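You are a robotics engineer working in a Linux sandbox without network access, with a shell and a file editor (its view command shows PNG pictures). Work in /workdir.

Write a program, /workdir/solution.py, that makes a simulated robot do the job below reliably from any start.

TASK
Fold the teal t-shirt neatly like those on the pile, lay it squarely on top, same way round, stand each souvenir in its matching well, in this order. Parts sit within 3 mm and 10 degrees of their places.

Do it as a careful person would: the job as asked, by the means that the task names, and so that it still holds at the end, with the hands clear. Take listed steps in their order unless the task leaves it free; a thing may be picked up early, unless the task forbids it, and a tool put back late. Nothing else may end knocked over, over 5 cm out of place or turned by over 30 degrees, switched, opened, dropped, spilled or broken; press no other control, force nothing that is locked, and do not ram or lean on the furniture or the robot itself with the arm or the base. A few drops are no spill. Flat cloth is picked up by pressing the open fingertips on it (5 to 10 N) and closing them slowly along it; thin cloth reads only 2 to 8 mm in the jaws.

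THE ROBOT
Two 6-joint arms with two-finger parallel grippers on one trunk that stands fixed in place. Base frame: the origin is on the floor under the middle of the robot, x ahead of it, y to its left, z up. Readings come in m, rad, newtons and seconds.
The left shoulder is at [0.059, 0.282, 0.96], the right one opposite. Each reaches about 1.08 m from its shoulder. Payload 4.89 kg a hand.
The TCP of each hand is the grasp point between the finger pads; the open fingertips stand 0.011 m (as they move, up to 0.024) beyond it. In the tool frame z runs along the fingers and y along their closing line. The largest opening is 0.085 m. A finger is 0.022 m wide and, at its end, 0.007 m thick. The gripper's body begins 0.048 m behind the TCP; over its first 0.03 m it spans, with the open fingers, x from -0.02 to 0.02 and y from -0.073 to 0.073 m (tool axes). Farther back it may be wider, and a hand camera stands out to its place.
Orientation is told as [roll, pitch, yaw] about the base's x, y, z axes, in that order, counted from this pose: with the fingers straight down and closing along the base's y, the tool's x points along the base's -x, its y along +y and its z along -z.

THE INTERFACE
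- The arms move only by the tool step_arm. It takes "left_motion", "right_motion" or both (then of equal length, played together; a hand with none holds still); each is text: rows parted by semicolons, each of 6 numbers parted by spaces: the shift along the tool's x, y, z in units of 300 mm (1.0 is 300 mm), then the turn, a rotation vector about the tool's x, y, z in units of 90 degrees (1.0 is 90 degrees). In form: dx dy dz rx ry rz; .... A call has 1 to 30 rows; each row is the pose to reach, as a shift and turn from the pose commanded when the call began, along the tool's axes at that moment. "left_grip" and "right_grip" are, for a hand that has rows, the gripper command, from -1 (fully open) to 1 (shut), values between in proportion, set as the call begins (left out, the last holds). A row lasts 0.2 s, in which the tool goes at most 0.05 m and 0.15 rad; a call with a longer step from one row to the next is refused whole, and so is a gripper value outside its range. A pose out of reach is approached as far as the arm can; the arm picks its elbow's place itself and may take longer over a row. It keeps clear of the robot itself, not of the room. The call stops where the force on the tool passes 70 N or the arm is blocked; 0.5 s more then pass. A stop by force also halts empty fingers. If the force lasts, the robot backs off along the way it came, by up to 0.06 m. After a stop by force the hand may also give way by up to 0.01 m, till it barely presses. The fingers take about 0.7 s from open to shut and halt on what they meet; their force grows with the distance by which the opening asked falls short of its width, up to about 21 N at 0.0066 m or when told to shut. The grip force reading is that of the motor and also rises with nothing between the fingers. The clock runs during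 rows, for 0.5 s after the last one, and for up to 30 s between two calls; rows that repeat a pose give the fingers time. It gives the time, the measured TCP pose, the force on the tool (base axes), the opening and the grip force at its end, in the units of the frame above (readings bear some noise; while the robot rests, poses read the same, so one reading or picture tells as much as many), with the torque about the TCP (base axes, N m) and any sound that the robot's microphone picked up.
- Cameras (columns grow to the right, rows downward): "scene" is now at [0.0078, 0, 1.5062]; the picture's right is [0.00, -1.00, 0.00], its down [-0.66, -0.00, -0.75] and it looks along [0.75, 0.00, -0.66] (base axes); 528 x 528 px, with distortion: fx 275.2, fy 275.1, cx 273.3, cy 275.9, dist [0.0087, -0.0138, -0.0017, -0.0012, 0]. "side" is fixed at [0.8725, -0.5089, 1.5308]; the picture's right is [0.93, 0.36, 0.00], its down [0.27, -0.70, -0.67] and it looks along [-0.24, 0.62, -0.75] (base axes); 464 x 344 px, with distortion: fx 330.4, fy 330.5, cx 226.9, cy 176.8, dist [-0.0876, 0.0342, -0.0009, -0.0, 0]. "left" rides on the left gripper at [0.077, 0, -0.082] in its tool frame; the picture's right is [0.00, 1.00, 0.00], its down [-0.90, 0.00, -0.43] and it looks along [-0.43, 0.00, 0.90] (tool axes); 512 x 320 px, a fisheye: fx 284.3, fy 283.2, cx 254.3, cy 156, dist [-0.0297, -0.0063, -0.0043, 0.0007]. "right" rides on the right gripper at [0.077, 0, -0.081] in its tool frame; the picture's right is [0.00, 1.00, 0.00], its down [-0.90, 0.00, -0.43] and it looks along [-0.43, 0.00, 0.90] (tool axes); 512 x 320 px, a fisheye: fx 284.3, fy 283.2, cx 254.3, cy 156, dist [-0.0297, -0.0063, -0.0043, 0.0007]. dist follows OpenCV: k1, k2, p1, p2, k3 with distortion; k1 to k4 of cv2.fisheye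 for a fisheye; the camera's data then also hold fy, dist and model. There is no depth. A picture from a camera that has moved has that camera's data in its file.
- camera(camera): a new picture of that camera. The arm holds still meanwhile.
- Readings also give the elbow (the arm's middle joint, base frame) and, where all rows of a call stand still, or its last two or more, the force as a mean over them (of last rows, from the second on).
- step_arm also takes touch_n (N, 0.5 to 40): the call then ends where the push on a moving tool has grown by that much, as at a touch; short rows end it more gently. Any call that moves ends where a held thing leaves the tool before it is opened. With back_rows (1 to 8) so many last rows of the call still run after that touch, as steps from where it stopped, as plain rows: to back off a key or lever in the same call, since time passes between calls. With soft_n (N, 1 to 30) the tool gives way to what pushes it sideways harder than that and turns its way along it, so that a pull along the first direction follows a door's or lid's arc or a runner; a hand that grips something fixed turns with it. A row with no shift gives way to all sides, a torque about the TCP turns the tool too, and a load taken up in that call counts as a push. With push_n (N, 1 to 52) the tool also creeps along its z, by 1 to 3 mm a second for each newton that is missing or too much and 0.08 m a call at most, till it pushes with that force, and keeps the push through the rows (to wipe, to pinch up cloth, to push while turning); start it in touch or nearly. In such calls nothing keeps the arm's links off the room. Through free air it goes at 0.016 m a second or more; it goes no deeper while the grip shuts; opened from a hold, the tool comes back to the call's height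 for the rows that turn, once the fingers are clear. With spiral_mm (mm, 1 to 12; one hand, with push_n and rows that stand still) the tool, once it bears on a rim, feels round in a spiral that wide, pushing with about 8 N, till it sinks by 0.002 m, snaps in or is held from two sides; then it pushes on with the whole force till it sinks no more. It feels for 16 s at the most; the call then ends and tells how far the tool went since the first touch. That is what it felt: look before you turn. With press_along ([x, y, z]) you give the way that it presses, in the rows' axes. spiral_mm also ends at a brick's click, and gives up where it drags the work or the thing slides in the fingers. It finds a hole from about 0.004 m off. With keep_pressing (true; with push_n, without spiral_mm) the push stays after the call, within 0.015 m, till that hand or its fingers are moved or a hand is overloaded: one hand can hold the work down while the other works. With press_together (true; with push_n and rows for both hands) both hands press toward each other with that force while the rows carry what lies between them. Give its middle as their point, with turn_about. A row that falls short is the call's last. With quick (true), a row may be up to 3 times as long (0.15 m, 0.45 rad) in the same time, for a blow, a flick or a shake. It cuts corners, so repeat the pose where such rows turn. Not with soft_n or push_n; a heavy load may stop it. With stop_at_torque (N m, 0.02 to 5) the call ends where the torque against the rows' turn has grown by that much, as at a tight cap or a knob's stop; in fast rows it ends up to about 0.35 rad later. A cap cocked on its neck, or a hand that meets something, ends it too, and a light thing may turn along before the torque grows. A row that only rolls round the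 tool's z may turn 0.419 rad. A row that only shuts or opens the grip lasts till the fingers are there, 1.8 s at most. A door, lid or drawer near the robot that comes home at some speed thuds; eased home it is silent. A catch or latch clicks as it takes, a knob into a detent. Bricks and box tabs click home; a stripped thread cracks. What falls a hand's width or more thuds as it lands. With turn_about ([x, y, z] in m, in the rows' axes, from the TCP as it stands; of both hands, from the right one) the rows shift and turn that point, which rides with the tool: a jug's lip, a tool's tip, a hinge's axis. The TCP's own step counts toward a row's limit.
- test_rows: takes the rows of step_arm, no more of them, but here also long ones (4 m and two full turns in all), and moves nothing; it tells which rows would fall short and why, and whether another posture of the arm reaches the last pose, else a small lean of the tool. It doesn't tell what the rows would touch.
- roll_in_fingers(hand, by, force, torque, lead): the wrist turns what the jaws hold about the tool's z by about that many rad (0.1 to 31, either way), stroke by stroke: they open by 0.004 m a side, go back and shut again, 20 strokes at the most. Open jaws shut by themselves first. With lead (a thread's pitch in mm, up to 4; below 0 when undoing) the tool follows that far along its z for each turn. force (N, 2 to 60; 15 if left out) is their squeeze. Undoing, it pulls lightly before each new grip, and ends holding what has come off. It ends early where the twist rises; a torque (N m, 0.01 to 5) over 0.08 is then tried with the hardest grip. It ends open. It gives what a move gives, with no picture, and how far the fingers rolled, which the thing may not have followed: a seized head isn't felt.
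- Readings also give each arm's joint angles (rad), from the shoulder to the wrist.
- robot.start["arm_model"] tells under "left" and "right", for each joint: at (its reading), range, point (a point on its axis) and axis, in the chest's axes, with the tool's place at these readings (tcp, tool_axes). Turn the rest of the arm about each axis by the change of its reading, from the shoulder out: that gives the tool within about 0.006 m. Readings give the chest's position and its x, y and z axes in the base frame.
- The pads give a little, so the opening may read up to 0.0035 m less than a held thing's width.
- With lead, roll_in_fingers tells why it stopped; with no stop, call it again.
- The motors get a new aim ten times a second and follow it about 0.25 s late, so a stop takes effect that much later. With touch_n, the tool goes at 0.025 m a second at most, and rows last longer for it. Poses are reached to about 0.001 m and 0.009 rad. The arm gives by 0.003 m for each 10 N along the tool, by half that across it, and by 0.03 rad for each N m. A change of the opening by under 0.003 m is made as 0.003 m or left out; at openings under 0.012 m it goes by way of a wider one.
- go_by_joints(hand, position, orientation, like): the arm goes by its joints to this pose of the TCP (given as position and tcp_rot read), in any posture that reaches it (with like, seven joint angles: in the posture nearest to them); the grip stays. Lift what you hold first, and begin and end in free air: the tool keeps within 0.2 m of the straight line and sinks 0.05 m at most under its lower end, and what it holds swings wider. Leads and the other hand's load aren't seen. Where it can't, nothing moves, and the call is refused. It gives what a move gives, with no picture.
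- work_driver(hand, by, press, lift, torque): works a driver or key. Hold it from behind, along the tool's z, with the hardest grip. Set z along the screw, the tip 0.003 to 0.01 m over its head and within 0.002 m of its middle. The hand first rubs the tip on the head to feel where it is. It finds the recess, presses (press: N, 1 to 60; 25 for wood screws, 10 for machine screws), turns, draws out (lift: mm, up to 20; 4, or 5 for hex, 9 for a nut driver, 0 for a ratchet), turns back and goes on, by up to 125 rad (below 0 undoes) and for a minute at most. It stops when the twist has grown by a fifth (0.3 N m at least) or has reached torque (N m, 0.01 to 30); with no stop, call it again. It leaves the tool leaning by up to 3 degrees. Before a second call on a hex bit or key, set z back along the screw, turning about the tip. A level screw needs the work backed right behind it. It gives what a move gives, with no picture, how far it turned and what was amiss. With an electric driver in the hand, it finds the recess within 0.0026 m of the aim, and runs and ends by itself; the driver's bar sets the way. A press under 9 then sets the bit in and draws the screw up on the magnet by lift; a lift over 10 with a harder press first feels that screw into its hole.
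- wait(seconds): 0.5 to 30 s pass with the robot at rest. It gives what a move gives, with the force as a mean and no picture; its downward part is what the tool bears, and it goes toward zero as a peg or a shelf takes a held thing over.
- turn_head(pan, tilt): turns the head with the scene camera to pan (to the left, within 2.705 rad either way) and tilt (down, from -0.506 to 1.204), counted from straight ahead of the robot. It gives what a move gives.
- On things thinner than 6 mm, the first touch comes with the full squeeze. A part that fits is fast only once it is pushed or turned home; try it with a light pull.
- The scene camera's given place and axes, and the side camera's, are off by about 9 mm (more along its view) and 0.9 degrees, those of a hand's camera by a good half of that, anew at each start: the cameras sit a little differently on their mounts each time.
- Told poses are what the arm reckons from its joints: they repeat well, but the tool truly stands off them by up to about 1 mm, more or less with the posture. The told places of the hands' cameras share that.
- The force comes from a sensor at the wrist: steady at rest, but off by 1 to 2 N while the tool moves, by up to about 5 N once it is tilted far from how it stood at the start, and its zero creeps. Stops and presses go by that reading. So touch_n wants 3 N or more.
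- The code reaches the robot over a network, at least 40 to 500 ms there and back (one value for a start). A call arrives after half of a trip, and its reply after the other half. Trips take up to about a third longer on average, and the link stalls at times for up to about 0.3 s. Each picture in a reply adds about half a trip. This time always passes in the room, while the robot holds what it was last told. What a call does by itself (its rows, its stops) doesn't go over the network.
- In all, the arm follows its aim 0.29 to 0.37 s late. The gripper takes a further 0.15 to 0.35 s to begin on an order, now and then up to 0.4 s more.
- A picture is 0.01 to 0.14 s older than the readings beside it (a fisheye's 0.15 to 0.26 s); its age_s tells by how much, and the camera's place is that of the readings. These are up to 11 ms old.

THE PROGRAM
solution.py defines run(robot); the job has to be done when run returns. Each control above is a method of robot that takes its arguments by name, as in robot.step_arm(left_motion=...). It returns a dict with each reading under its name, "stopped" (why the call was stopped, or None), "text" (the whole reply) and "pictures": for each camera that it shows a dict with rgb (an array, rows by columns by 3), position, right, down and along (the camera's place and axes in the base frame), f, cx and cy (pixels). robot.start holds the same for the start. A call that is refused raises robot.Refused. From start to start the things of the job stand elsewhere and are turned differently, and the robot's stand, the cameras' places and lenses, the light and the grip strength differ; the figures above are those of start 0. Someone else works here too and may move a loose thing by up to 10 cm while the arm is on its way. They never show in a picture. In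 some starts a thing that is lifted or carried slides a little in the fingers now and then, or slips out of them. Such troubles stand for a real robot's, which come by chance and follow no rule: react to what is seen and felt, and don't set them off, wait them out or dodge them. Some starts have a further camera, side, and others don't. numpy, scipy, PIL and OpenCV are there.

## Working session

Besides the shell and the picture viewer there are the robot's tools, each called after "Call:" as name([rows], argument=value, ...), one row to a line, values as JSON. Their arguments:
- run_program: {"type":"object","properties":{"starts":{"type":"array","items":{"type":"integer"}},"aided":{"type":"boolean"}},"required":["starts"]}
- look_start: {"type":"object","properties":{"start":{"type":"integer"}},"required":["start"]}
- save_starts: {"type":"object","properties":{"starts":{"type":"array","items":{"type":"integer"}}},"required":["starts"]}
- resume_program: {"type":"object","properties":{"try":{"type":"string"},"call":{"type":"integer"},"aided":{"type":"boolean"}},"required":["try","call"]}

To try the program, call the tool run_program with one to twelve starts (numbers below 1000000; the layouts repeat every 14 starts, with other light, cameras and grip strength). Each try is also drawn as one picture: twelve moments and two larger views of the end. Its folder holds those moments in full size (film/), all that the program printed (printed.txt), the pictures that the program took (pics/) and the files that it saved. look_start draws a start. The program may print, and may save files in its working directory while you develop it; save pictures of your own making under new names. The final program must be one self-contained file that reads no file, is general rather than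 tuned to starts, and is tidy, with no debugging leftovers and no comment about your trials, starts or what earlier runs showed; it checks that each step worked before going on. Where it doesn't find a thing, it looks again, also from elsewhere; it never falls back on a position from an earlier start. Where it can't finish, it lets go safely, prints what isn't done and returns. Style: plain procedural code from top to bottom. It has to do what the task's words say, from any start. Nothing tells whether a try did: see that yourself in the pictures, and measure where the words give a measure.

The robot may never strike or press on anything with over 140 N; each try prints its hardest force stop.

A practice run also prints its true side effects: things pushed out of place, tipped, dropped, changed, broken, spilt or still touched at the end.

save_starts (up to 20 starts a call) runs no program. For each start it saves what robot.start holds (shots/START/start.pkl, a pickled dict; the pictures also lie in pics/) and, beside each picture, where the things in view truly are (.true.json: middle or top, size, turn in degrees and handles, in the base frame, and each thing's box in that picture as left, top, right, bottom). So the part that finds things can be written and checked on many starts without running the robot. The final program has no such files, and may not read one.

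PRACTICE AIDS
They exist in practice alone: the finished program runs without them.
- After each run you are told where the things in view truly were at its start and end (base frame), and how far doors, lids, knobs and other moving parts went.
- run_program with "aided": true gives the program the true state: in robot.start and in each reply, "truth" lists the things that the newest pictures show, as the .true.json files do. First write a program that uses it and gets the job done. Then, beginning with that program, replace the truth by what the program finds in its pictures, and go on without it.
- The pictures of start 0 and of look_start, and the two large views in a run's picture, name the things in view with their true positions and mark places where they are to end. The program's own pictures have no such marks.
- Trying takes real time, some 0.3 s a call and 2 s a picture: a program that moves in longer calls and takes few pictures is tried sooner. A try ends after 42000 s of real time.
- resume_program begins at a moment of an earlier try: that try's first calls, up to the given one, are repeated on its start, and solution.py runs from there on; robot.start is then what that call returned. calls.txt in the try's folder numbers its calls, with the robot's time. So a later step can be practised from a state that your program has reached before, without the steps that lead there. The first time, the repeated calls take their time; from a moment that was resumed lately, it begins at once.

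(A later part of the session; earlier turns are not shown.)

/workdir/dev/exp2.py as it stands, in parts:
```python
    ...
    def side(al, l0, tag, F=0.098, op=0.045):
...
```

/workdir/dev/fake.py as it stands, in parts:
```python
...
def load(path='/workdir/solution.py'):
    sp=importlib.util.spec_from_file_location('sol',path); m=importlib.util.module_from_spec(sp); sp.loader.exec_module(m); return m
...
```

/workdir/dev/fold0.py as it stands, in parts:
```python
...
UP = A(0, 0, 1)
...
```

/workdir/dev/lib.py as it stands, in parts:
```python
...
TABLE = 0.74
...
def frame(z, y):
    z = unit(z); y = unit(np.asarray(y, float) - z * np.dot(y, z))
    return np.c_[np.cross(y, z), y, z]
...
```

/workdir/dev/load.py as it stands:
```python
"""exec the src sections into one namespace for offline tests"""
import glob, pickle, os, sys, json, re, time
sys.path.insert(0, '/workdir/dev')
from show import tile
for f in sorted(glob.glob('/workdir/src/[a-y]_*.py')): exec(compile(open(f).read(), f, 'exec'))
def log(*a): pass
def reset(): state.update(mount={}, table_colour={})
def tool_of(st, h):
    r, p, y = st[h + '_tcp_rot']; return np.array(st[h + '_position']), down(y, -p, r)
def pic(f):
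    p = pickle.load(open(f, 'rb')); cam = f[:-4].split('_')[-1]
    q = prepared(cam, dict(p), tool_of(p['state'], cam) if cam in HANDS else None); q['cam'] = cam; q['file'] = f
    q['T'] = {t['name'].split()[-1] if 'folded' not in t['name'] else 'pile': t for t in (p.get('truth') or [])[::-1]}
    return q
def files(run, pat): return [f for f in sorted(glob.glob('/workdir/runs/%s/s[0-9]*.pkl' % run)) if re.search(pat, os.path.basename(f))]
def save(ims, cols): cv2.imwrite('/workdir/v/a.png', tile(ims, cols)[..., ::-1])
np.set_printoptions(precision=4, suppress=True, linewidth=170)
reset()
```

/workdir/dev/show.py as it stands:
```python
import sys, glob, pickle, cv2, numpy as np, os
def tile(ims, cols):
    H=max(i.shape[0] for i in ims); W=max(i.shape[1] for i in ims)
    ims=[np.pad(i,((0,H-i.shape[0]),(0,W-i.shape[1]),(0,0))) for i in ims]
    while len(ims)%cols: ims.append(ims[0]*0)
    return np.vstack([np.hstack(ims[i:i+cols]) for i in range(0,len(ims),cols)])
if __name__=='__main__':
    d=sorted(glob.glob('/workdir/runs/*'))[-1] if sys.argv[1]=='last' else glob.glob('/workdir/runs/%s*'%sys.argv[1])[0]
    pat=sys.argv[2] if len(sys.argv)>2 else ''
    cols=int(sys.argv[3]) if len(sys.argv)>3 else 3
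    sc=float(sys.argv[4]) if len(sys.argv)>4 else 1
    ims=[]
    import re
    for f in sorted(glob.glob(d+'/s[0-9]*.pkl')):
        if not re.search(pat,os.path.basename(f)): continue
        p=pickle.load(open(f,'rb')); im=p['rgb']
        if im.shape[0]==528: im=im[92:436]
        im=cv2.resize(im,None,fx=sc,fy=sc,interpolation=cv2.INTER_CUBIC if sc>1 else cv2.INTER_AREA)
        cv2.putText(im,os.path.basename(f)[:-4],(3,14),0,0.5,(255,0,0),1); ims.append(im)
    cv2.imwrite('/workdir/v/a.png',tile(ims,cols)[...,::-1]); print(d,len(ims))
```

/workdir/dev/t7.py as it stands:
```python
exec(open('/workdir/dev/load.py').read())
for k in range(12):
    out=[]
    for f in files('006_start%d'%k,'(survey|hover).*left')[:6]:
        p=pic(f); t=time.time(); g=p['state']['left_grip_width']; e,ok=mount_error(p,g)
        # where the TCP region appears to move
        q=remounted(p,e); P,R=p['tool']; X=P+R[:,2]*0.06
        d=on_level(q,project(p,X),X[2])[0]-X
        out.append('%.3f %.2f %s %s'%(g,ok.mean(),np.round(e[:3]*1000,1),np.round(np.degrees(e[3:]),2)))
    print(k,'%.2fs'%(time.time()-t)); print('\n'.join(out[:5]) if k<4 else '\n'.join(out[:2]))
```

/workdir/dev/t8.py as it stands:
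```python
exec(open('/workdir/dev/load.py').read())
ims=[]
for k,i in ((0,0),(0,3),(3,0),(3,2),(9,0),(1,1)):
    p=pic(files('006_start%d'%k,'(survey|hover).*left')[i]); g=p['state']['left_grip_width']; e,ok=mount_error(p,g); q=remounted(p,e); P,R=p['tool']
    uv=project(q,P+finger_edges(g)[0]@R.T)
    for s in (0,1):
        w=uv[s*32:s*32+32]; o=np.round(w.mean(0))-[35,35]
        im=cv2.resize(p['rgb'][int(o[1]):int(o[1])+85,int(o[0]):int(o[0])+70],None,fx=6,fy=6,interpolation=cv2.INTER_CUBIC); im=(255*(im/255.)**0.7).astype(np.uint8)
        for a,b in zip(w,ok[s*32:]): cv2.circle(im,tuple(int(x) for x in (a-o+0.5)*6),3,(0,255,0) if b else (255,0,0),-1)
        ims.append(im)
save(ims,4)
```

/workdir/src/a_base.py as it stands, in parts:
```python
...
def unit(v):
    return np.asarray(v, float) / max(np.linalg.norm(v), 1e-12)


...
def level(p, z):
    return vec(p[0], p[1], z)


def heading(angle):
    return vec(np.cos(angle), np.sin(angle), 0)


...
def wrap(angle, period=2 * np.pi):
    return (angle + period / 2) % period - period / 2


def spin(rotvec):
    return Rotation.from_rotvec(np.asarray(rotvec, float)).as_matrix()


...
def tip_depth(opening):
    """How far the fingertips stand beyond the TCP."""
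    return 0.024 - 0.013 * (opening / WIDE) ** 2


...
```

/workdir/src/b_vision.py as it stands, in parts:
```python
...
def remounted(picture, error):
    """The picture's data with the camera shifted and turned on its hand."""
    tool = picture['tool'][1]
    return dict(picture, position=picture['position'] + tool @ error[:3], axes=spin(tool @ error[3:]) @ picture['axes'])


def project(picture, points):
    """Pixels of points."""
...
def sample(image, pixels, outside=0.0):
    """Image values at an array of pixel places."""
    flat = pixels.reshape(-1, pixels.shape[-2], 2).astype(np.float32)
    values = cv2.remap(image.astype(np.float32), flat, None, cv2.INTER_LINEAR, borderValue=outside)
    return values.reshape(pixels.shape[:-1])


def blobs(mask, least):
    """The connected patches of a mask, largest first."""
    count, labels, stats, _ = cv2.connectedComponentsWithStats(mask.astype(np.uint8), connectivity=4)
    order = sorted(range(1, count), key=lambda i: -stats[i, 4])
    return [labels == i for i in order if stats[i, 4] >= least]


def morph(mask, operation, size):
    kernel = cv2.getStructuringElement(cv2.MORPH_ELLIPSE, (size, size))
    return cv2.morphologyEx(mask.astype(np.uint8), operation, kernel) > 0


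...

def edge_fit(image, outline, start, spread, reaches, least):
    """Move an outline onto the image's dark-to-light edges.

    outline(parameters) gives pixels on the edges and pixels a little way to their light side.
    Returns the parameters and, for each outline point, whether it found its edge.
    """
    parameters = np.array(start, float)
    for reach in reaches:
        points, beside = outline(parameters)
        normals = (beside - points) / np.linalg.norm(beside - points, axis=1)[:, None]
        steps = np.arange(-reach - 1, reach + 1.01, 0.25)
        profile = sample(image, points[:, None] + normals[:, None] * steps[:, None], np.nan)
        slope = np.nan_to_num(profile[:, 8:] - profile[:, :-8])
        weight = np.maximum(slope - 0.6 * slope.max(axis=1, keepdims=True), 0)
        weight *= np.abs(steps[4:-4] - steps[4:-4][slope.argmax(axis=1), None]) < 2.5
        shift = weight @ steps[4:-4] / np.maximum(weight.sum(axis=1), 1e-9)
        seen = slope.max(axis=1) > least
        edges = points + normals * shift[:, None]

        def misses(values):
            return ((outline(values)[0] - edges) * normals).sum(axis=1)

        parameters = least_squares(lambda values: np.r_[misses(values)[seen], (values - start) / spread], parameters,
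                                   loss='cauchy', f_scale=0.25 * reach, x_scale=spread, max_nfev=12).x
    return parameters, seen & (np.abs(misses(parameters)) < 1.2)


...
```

View /workdir/v/a.png

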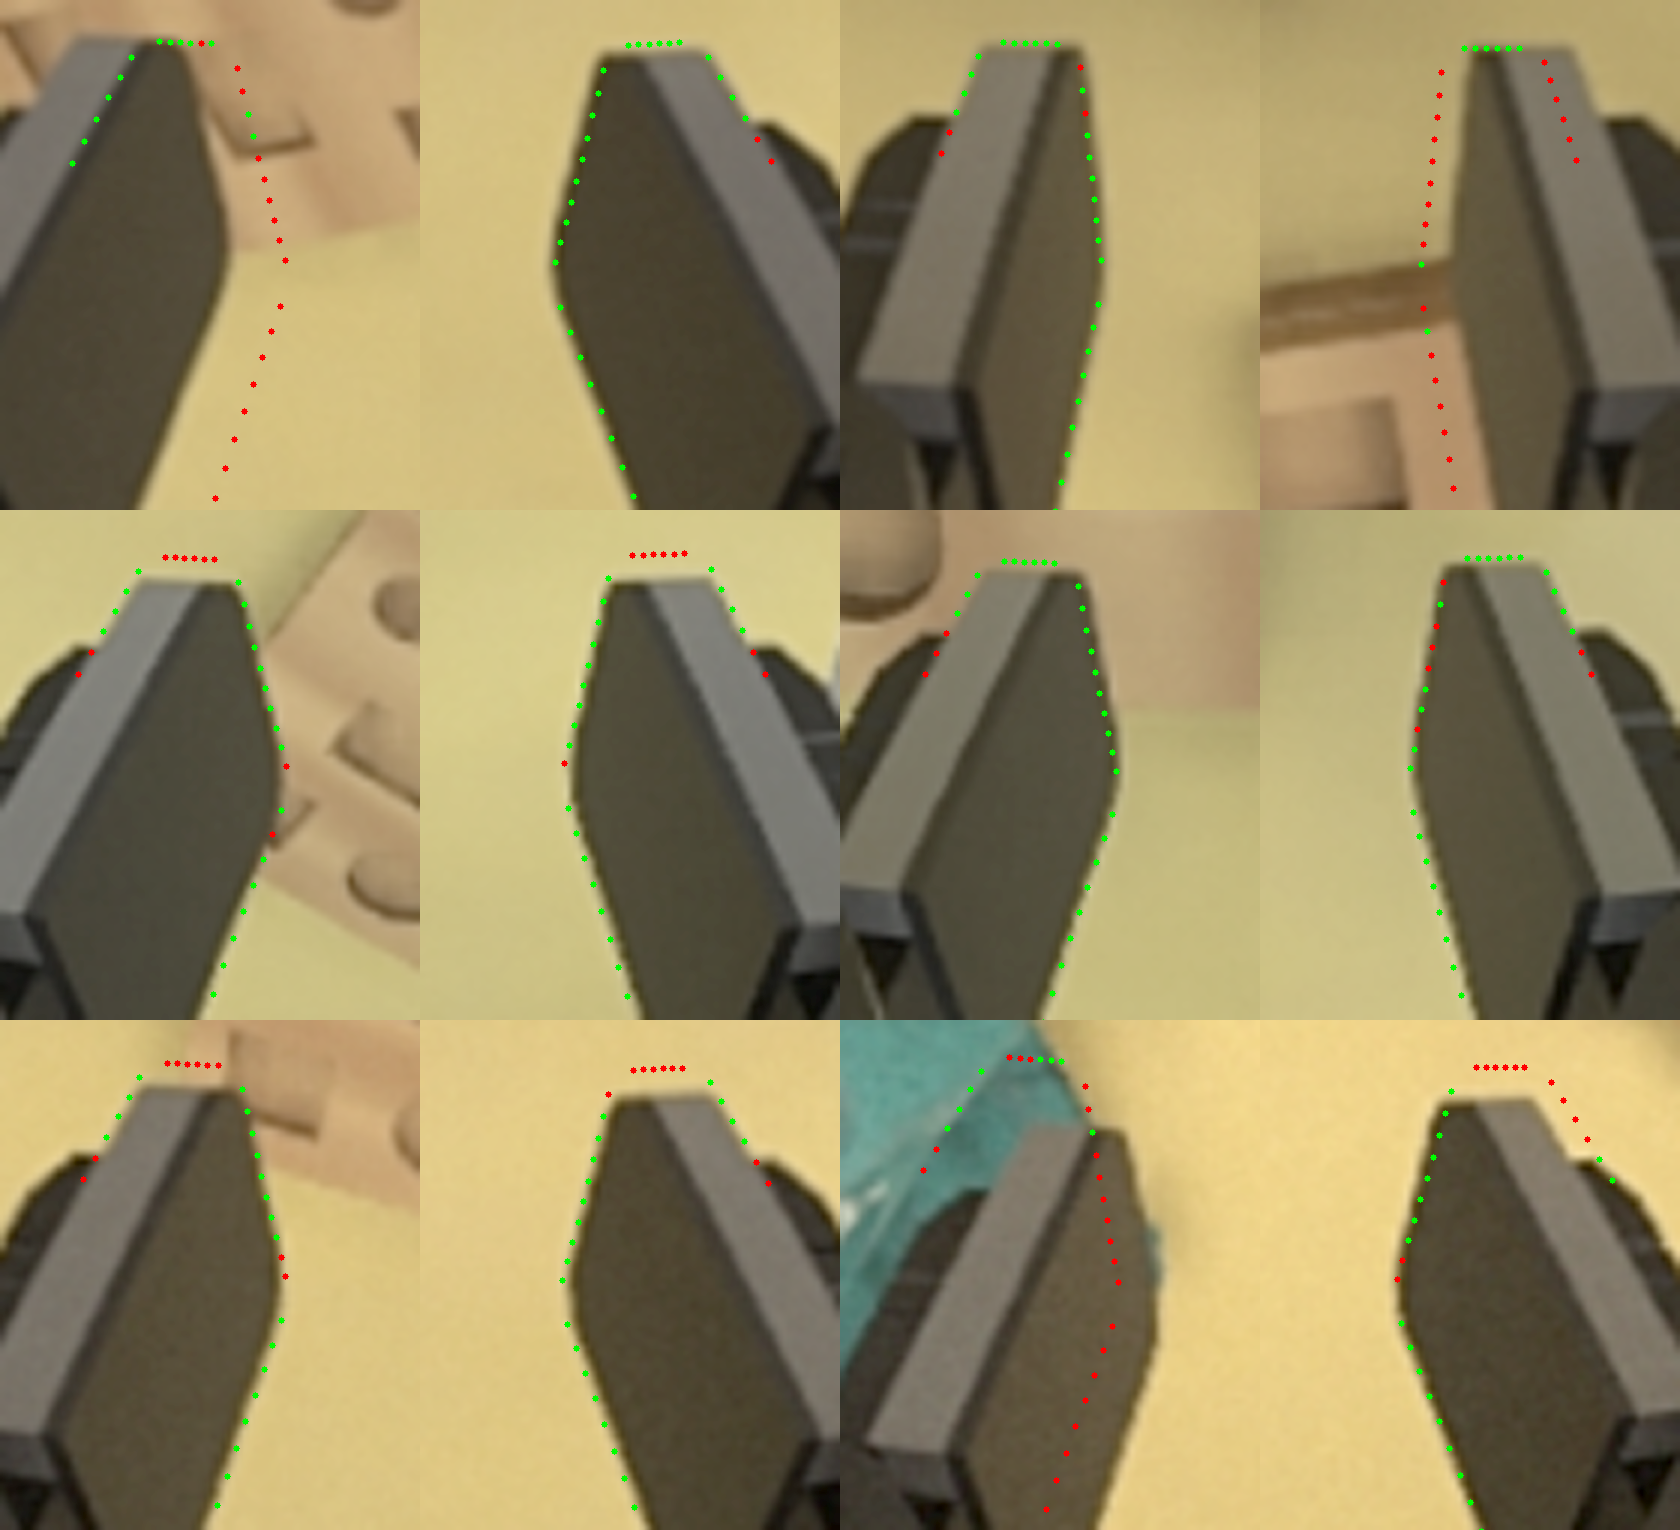

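```bash
cd /workdir; python3 - <<'E'
s=open('src/b_vision.py').read()
i=s.index('def edge_fit')
s=s[:i]+'''def solve(misses, start, guess, spread, tolerance, rounds=4):
    """Robust least squares: parameters near `guess` (by `spread`) that make the misses small."""
    values = np.array(start, float)
    for _ in range(rounds):
        miss = misses(values)
        slopes = np.stack([(misses(values + step) - miss) * 100 for step in np.diag(spread) / 100], axis=1)
        weighted = slopes.T / (1 + (miss / tolerance) ** 2)
        values -= spread * np.linalg.solve(weighted @ slopes + np.eye(len(values)),
                                           weighted @ miss + (values - guess) / spread)
    return values


def edge_fit(image, outline, start, guess, spread, reaches, least):
    """Move an outline onto the image's dark-to-light edges.

    outline(values) gives pixels on the edges and pixels a little way to their light side.
    Returns the values and, for each point of the outline, whether it lies on an edge.
    """
    values = start
    for reach in reaches:
        points, beside = outline(values)
        normals = (beside - points) / np.linalg.norm(beside - points, axis=1)[:, None]
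        steps = np.arange(-reach - 1, reach + 1.01, 0.25)
        profile = sample(image, points[:, None] + normals[:, None] * steps[:, None], np.nan)
        slope, steps = np.nan_to_num(profile[:, 8:] - profile[:, :-8]), steps[4:-4]
        weight = np.maximum(slope - 0.6 * slope.max(axis=1, keepdims=True), 0)
        weight *= np.abs(steps - steps[slope.argmax(axis=1), None]) < 2.5
        edges = points + normals * (weight @ steps / np.maximum(weight.sum(axis=1), 1e-9))[:, None]
        seen = slope.max(axis=1) > least

        def misses(trial):
            return ((outline(trial)[0] - edges) * normals).sum(axis=1) * seen

        values = solve(misses, values, guess, spread, 0.4 * reach)
    return values, seen & (np.abs(misses(values)) < 1.2)


def finger_edges(gap):
    """Points on the fingertips' outline as the hand camera sees it, and points just outside, in tool axes."""
    tip, points, beside = tip_depth(gap) + FM[0], [], []  #D
    for s in (-1, 1):
        inner, outer = s * (gap / 2 + FM[1]), s * (gap / 2 + FM[2])
        x0, x1 = FM[3], FM[4]
        edges = [((x0, inner + s * 0.0015, tip), (x0, outer - s * 0.0015, tip), (0, 0, 1), 12),
                 ((x0 - 0.003, inner, tip), (x1 + 0.003, inner, tip), (0, -s, 0), 8),
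                 ((x1, inner, tip - 0.005), (x1, inner, tip - 0.028), (0, -s, 0), 8),
                 ((x0, outer, tip - 0.002), (x0, outer, tip - 0.008), (0, s, 0), 4)]
        for a, b, out, count in edges:
            points.append(np.linspace(a, b, count))
            along = unit(np.subtract(b, a))
            beside.append(points[-1] + np.array(out) * 0.0008)
    return np.vstack(points), np.vstack(beside)
FM = [0, 0, 0.0075, 0.011, -0.011]


def normal_side(points, beside):
    """`beside` turned square to the outline in the picture."""
    along = np.gradient(points, axis=0)
    return beside


def mount_error(picture, gap):
    """How the hand camera sits off its told place, from where it sees its own fingertips."""
    p, axes = picture['tool']
    points, beside = (p + local @ axes.T for local in finger_edges(gap))
    image = cv2.GaussianBlur(picture['rgb'][..., 0].astype(np.float32), (0, 0), 0.6)

    def outline(error):
        moved = remounted(picture, error)
        return project(moved, points), project(moved, beside)

    shifts = np.mgrid[-40:41, -32:33].reshape(2, -1).T[:, None]
    light, dark = project(picture, beside) + shifts, project(picture, 2 * points - beside) + shifts
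    contrast = np.minimum(sample(image, light) - sample(image, dark), 70).reshape(len(shifts), 2, -1).sum(axis=2)
    found = project(picture, points) + np.repeat(shifts[contrast.argmax(axis=0), 0], len(points) // 2, axis=0)
    guess, spread = np.zeros(6), vec(0.003, 0.003, 0.003, 0.004, 0.004, 0.004)
    start = solve(lambda error: (outline(error)[0] - found).ravel() / 4, guess, guess, spread, 50)
    return edge_fit(image, outline, start, guess, spread, (5, 3, 2), 15)

'''
open('src/b_vision.py','w').write(s)
E
python3 dev/t7.py; python3 dev/t8.py
```

```text
0 0.02s
0.085 0.59 [-4.9  1.2  4.6] [-0.02  0.07 -0.01]
0.085 0.58 [-4.5  1.7  4.7] [-0.07  0.08  0.07]
0.070 0.75 [-4.1  1.8  3.4] [-0.01  0.06 -0.02]
0.041 0.75 [-4.2  1.4  2.7] [-0.01  0.03 -0.03]
0.044 0.75 [-4.3  1.8  2.8] [-0.03  0.03  0.01]
1 0.02s
0.085 0.75 [ 3.2 -4.3 -7.3] [ 0.16  0.05 -0.15]
0.085 0.53 [ 2.6 -4.1 -6.6] [ 0.22  0.05 -0.23]
0.070 0.69 [ 3.6 -3.7 -8.1] [ 0.04  0.05 -0.01]
0.041 0.92 [ 2.7 -3.7 -8.5] [ 0.11  0.01 -0.09]
0.044 0.95 [ 3.5 -3.9 -8.9] [ 0.12  0.02 -0.11]
2 0.02s
0.085 0.64 [-4.7  0.  -1.8] [ 0.06  0.02 -0.09]
0.085 0.64 [-5.1 -0.4 -1.3] [ 0.03  0.02 -0.04]
0.070 0.75 [-5.1  0.4 -2.8] [ 0.06  0.   -0.09]
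0.053 0.84 [-4.3 -0.3 -4. ] [-0.01 -0.01  0.01]
0.042 0.88 [-4.3 -0.1 -3.7] [-0.   -0.02  0.02]
3 0.02s
0.085 0.70 [ 1.1  2.9 -3.1] [ 0.05  0.07 -0.15]
0.085 0.67 [ 1.1  2.8 -3.3] [ 0.08  0.07 -0.19]
0.070 0.83 [ 1.1  3.7 -4.5] [-0.03  0.05 -0.04]
0.032 0.91 [ 0.9  3.1 -4.8] [ 0.03  0.01 -0.09]
0.044 0.88 [ 1.2  3.  -5.2] [ 0.01  0.02 -0.1 ]
4 0.02s
0.085 0.77 [-2.4  4.2  6.3] [-0.39  0.11  0.45]
0.085 0.77 [-2.9  4.6  6.6] [-0.37  0.1   0.42]
5 0.02s
0.085 0.56 [1.  0.2 5.4] [-0.05  0.13  0.06]
0.085 0.61 [0.5 0.3 6.2] [-0.    0.13  0.01]
6 0.02s
0.085 0.66 [ 7.3 -0.9 -4.2] [ 0.14  0.12 -0.16]
0.085 0.70 [ 8.1 -1.2 -4.6] [ 0.09  0.11 -0.11]
7 0.02s
0.085 0.56 [-6.8 -0.6  6.2] [-0.06  0.07  0.11]
0.085 0.55 [-7.2 -0.4  6.5] [-0.06  0.07  0.1 ]
8 0.02s
0.085 0.70 [ 2.1 -0.9 -0.7] [-0.18  0.09  0.28]
0.085 0.47 [ 1.7 -1.  -0.7] [-0.04  0.06  0.05]
9 0.02s
0.085 0.62 [ 1.9 -3.1 -1.5] [ 0.1   0.08 -0.08]
0.085 0.50 [ 1.6 -2.1 -0.5] [-0.01  0.06  0.05]
10 0.02s
0.085 0.62 [ 2.4  2.1 -5.1] [ 0.14  0.06 -0.25]
0.085 0.69 [ 1.9  2.  -4.6] [ 0.06  0.06 -0.13]
11 0.02s
0.085 0.67 [-1.6 -2.6 -6.2] [-0.18  0.02  0.37]
0.085 0.73 [-2.  -2.9 -5.3] [-0.26  0.02  0.49]
```

```bash
cd /workdir; python3 - <<'E'
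s=open('src/b_vision.py').read()
i=s.index('def edge_fit')
s=s[:i]+'''def normals_of(points, onward):
    """Unit normals in the picture, to the left of the way from `points` to `onward`."""
    along = (onward - points) / np.linalg.norm(onward - points, axis=1)[:, None]
    return along[:, ::-1] * [1, -1]


def edge_fit(image, outline, start, guess, spread, reaches, least):
    """Move an outline onto the image's edges.

    outline(values) gives pixels on the edges and pixels a little onward, with the light side to the left.
    Returns the values and, for each point of the outline, whether it lies on an edge.
    """
    values = start
    for reach in reaches:
        points, onward = outline(values)
        normals = normals_of(points, onward)
        steps = np.arange(-reach - 1, reach + 1.01, 0.25)
        profile = sample(image, points[:, None] + normals[:, None] * steps[:, None], np.nan)
        slope, steps = np.nan_to_num(profile[:, 8:] - profile[:, :-8]), steps[4:-4]
        weight = np.maximum(slope - 0.6 * slope.max(axis=1, keepdims=True), 0)
        weight *= np.abs(steps - steps[slope.argmax(axis=1), None]) < 2.5
        edges = points + normals * (weight @ steps / np.maximum(weight.sum(axis=1), 1e-9))[:, None]
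        seen = slope.max(axis=1) > least

        def misses(trial):
            return ((outline(trial)[0] - edges) * normals).sum(axis=1) * seen

        values = solve(misses, values, guess, spread, 0.4 * reach)
    return values, seen & (np.abs(misses(values)) < 1.2)


def finger_edges(gap):
    """Points on the fingertips' outline as the hand camera sees it, and points a little onward, in tool axes."""
    tip, points, onward = tip_depth(gap) + FM[0], [], []  #D
    for s in (-1, 1):
        inner, outer = s * (gap / 2 + FM[1]), s * (gap / 2 + FM[2])
        x0, x1 = FM[3], FM[4]
        edges = [((x1, inner, tip - 0.028), (x1, inner, tip - 0.005), 8),
                 ((x1 + 0.003, inner, tip), (x0 - 0.003, inner, tip), 8),
                 ((x0, inner + s * 0.0015, tip), (x0, outer - s * 0.0015, tip), 12),
                 ((x0, outer, tip - 0.002), (x0, outer, tip - 0.008), 4)]
        for a, b, count in edges:
            points.append(np.linspace(a, b, count))
            onward.append(points[-1] + s * unit(np.subtract(b, a)) * 0.001)
    return np.vstack(points), np.vstack(onward)
FM = [0, 0, 0.0075, 0.011, -0.011]


def mount_error(picture, gap):
    """How the hand camera sits off its told place, from where it sees its own fingertips."""
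    p, axes = picture['tool']
    points, onward = (p + local @ axes.T for local in finger_edges(gap))
    image = cv2.GaussianBlur(picture['rgb'][..., 0].astype(np.float32), (0, 0), 0.6)

    def outline(error):
        moved = remounted(picture, error)
        return project(moved, points), project(moved, onward)

    guess, spread = np.zeros(6), vec(0.003, 0.003, 0.003, 0.004, 0.004, 0.004)
    told, side = outline(guess)[0], 2 * normals_of(*outline(guess))
    shifts = np.mgrid[-40:41, -32:33].reshape(2, -1).T[:, None]
    contrast = np.minimum(sample(image, told + side + shifts) - sample(image, told - side + shifts), 70)
    best = contrast.reshape(len(shifts), 2, -1).sum(axis=2).argmax(axis=0)
    found = told + np.repeat(shifts[best, 0], len(told) // 2, axis=0)
    start = solve(lambda error: (outline(error)[0] - found).ravel() / 4, guess, guess, spread, 50)
    return edge_fit(image, outline, start, guess, spread, (5, 3, 2), 15)

'''
open('src/b_vision.py','w').write(s)
E
cat > src/c_things.py <<'E'

# ---------------------------------------------------------------- the stand and the souvenirs

def block(x, y, *heights):
    return [(a * x / 2, b * y / 2, z) for z in heights for a in (-1, 1) for b in (-1, 1)]


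def turned(*rings):
    return [(r * np.cos(a), r * np.sin(a), z) for r, z in rings for a in np.arange(16) * np.pi / 8]


STAND_SIZE, STAND_TOP = (0.096, 0.144), TABLE + 0.014
SOUVENIRS = {
    'cube': dict(shape=block(0.025, 0.025, 0, 0.025), sides=(0.025, 0.025), grip=0.013,
                 well=(0.0225, 0.045), hole=(0.0265, 0.0265)),
    'house': dict(shape=block(0.036, 0.024, 0, 0.024) + block(0.036, 0, 0.036), sides=(0.036, 0.024), grip=0.013,
                  well=(0.0, 0.0), hole=(0.0375, 0.0255)),
    'pawn': dict(shape=turned((0.014, 0), (0.014, 0.005), (0.010, 0.034), (0.007, 0.041), (0, 0.044)), width=0.020,
                 grip=0.024, well=(-0.0225, 0.045), hole=(0.0295,)),
    'vase': dict(shape=turned((0.010, 0), (0.013, 0.014), (0.013, 0.020), (0.010, 0.046)), width=0.026, grip=0.014,
                 well=(0.0225, -0.045), hole=(0.0215,)),
    'tower': dict(shape=block(0.016, 0.016, 0, 0.042) + block(0, 0, 0.054), sides=(0.016, 0.016), grip=0.026,
                  well=(-0.0225, -0.045), hole=(0.0175, 0.0175)),
}


def placed(points, where, z):
    """Points of a thing's own frame with the thing at (x, y, yaw) and the height z."""
    return np.asarray(points, float) @ spin(UP * where[2]).T + level(where, z)


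def well_rims():
    """Points round the wells' rims, and points a little onward, in the stand's frame."""
    points, onward = [], []
    for part in SOUVENIRS.values():
        for k in range(16):
            out, along = heading(k // 4 * np.pi / 2), heading((k // 4 - 1) * np.pi / 2)
            if len(part['hole']) == 1:
                out, along = heading(k * np.pi / 8), heading(k * np.pi / 8 - np.pi / 2)
                point = out * part['hole'][0] / 2
            else:
                point = (out + along * (k % 4 - 1.5) * 0.45) * vec(*part['hole'], 0) / 2
            points.append(point + vec(*part['well'], 0))
            onward.append(points[-1] + along * 0.001)
    return np.array(points), np.array(onward)


def top_view(picture, image, box, step, z):
    """An image as it lies on the level plane z, and the places of the cells. box is (x0, x1, y0, y1)."""
    xs, ys = np.arange(box[0], box[1], step), np.arange(box[2], box[3], step)
    places = np.stack(np.broadcast_arrays(xs[:, None], ys[None], z), -1)
    return sample(image, project(picture, places)), places


def find_stand(picture):
    """(x, y, yaw) of the stand and the share of the wells' rims that were seen, or None."""
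    wood = (picture['red'] > 0.06) & (picture['red'] < 0.4) & (np.abs(picture['blue'] - 0.05) < 0.22)
    view, places = top_view(picture, wood & (picture['light'] > -1.1), (0.55, 1.25, -0.4, 0.7), 0.002, STAND_TOP)
    points, onward = well_rims()
    best = None
    for patch in blobs(morph(morph(view > 0.5, cv2.MORPH_CLOSE, 5), cv2.MORPH_OPEN, 7), 1200)[:3]:
        middle, size, angle = cv2.minAreaRect(places[patch][:, :2].astype(np.float32))
        if max(size) > 0.19:
            continue
        yaw = np.radians(angle) + (np.pi / 2 if size[0] > size[1] else 0)
        for guess in (vec(*middle, yaw), vec(*middle, yaw + np.pi)):
            where, share = fit_stand(picture, guess)
            if share > 0.45 and (best is None or share > best[1]):
                best = where, share
    return best


def fit_stand(picture, guess):
    """Fit the wells' rims near a guess of the stand's place."""
    points, onward = well_rims()

    def outline(where):
        return project(picture, placed(points, where, STAND_TOP)), project(picture, placed(onward, where, STAND_TOP))

    side = 1.5 * normals_of(*outline(guess))
    trials = guess + np.mgrid[-6:7, -6:7, -2:3].reshape(3, -1).T * vec(0.002, 0.002, 0.04)
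    pixels = project(picture, np.array([placed(points, where, STAND_TOP) for where in trials]))
    contrast = np.clip(sample(picture['light'], pixels + side) - sample(picture['light'], pixels - side), -0.2, 0.2)
    start = trials[contrast.sum(axis=1).argmax()]
    where, on_edge = edge_fit(picture['light'], outline, start, start, vec(0.005, 0.005, 0.1), (3, 2, 1.5), 0.04)
    return where, on_edge.mean()

E
cat > dev/t9.py <<'E'
exec(open('/workdir/dev/load.py').read())
ims=[]
for k in range(12):
    reset(); fs=files('006_start%d'%k,'(survey|hover).*left'); p=pic(fs[0]); state['mount']['left']=mount_error(p,0.085)[0]
    o=[]
    for f in fs:
        p=pic(f)
        if 'stand' not in p['T'] or not re.search('survey|stand',f): continue
        t=time.time(); r=find_stand(p); T=p['T']['stand']
        if r is None: o.append('None'); continue
        w,sh=r; o.append('%s %.1f sh %.2f'%(np.round((w[:2]-T['centre'][:2])*1000,1),np.degrees(wrap(w[2]-np.radians(T['yaw']))),sh))
        if 'hover' in f:
            im=cv2.resize(p['rgb'],None,fx=2,fy=2,interpolation=cv2.INTER_CUBIC)
            uv=project(p,placed(well_rims()[0],w,STAND_TOP))
            for a in uv: cv2.circle(im,tuple(int(x) for x in (a+0.5)*2),1,(0,0,255),-1)
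            c=(uv.mean(0)*2).astype(int); ims.append(im[max(c[1]-160,0):c[1]+160,max(c[0]-240,0):c[0]+240])
    print(k,' | '.join(o),'%.2fs'%(time.time()-t))
save(ims[:9],3)
E
python3 dev/t9.py
```

```text
0 [-4.6 -0.7] -0.2 sh 0.62 | [-5.1 -2.3] -0.1 sh 1.00 | [-3.5 -1.4] -0.1 sh 0.95 0.07s
1 [-1.8 -1. ] 0.1 sh 0.86 | [-2.  -1.5] 0.2 sh 0.90 | [-1.3 -0.8] 0.1 sh 0.97 0.08s
2 [-0.9 -2.5] 0.8 sh 0.84 | [-3.  -3.2] 0.5 sh 0.85 | [-1.9 -2.4] 0.1 sh 0.97 0.08s
3 [-5.6  2.3] 0.8 sh 0.84 | [-5.3  0.5] 0.1 sh 0.79 | [-1.7 -2.9] 0.5 sh 0.94 0.08s
4 [ 0.3 -2.2] -0.0 sh 1.00 | [-0.9 -1.3] 0.1 sh 1.00 | [-0.9 -0.3] 0.1 sh 1.00 0.07s
5 [-2.3  0.8] 0.4 sh 0.93 | [-2.5  0.3] -0.0 sh 0.95 | [-3.1 -0.2] 0.0 sh 0.95 0.08s
6 [-3.8  1.3] 0.9 sh 0.61 | [-3.6 -0.5] 0.4 sh 1.00 | [-1.5 -3. ] 0.4 sh 0.90 0.08s
7 [-35.9   5. ] 83.3 sh 0.49 | [-1.2  0.4] 0.1 sh 1.00 | [1.3 3.6] 0.0 sh 0.95 0.09s
8 [0.8 2.3] 0.1 sh 1.00 | [0.1 1.4] 0.1 sh 0.99 | [-0.4  1.2] 0.0 sh 0.89 0.07s
9 [-2.6 -0.9] -0.1 sh 0.90 | [-2.8 -2. ] 0.0 sh 0.94 | [-0.  -2.9] -0.1 sh 0.95 0.06s
10 [-4.3  2.4] 0.2 sh 0.78 | [-4.6  0.8] 0.1 sh 1.00 | [0.4 5.5] -0.0 sh 0.95 0.08s
11 [-5.9  6.1] 0.8 sh 0.99 | [-6.7  3.2] 0.6 sh 1.00 | [-2.   4.1] 0.4 sh 0.90 0.08s
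```

```bash
cd /workdir; cat > dev/t10.py <<'E'
exec(open('/workdir/dev/load.py').read())
ims=[]
for k,pat in ((0,'hover_pawn'),(9,'s001'),(3,'hover_pawn'),(1,'hover_cube'),(5,'s003'),(6,'s001')):
    reset(); p=pic(files('006_start%d'%k,pat)[0])
    ims+=[p['rgb'],np.repeat(np.clip(128+p['blue']*300,0,255).astype(np.uint8)[...,None],3,2),np.repeat(np.clip(128+p['red']*400,0,255).astype(np.uint8)[...,None],3,2)]
save(ims,3)
E
python3 dev/t10.py
```

```text
(no output)
```

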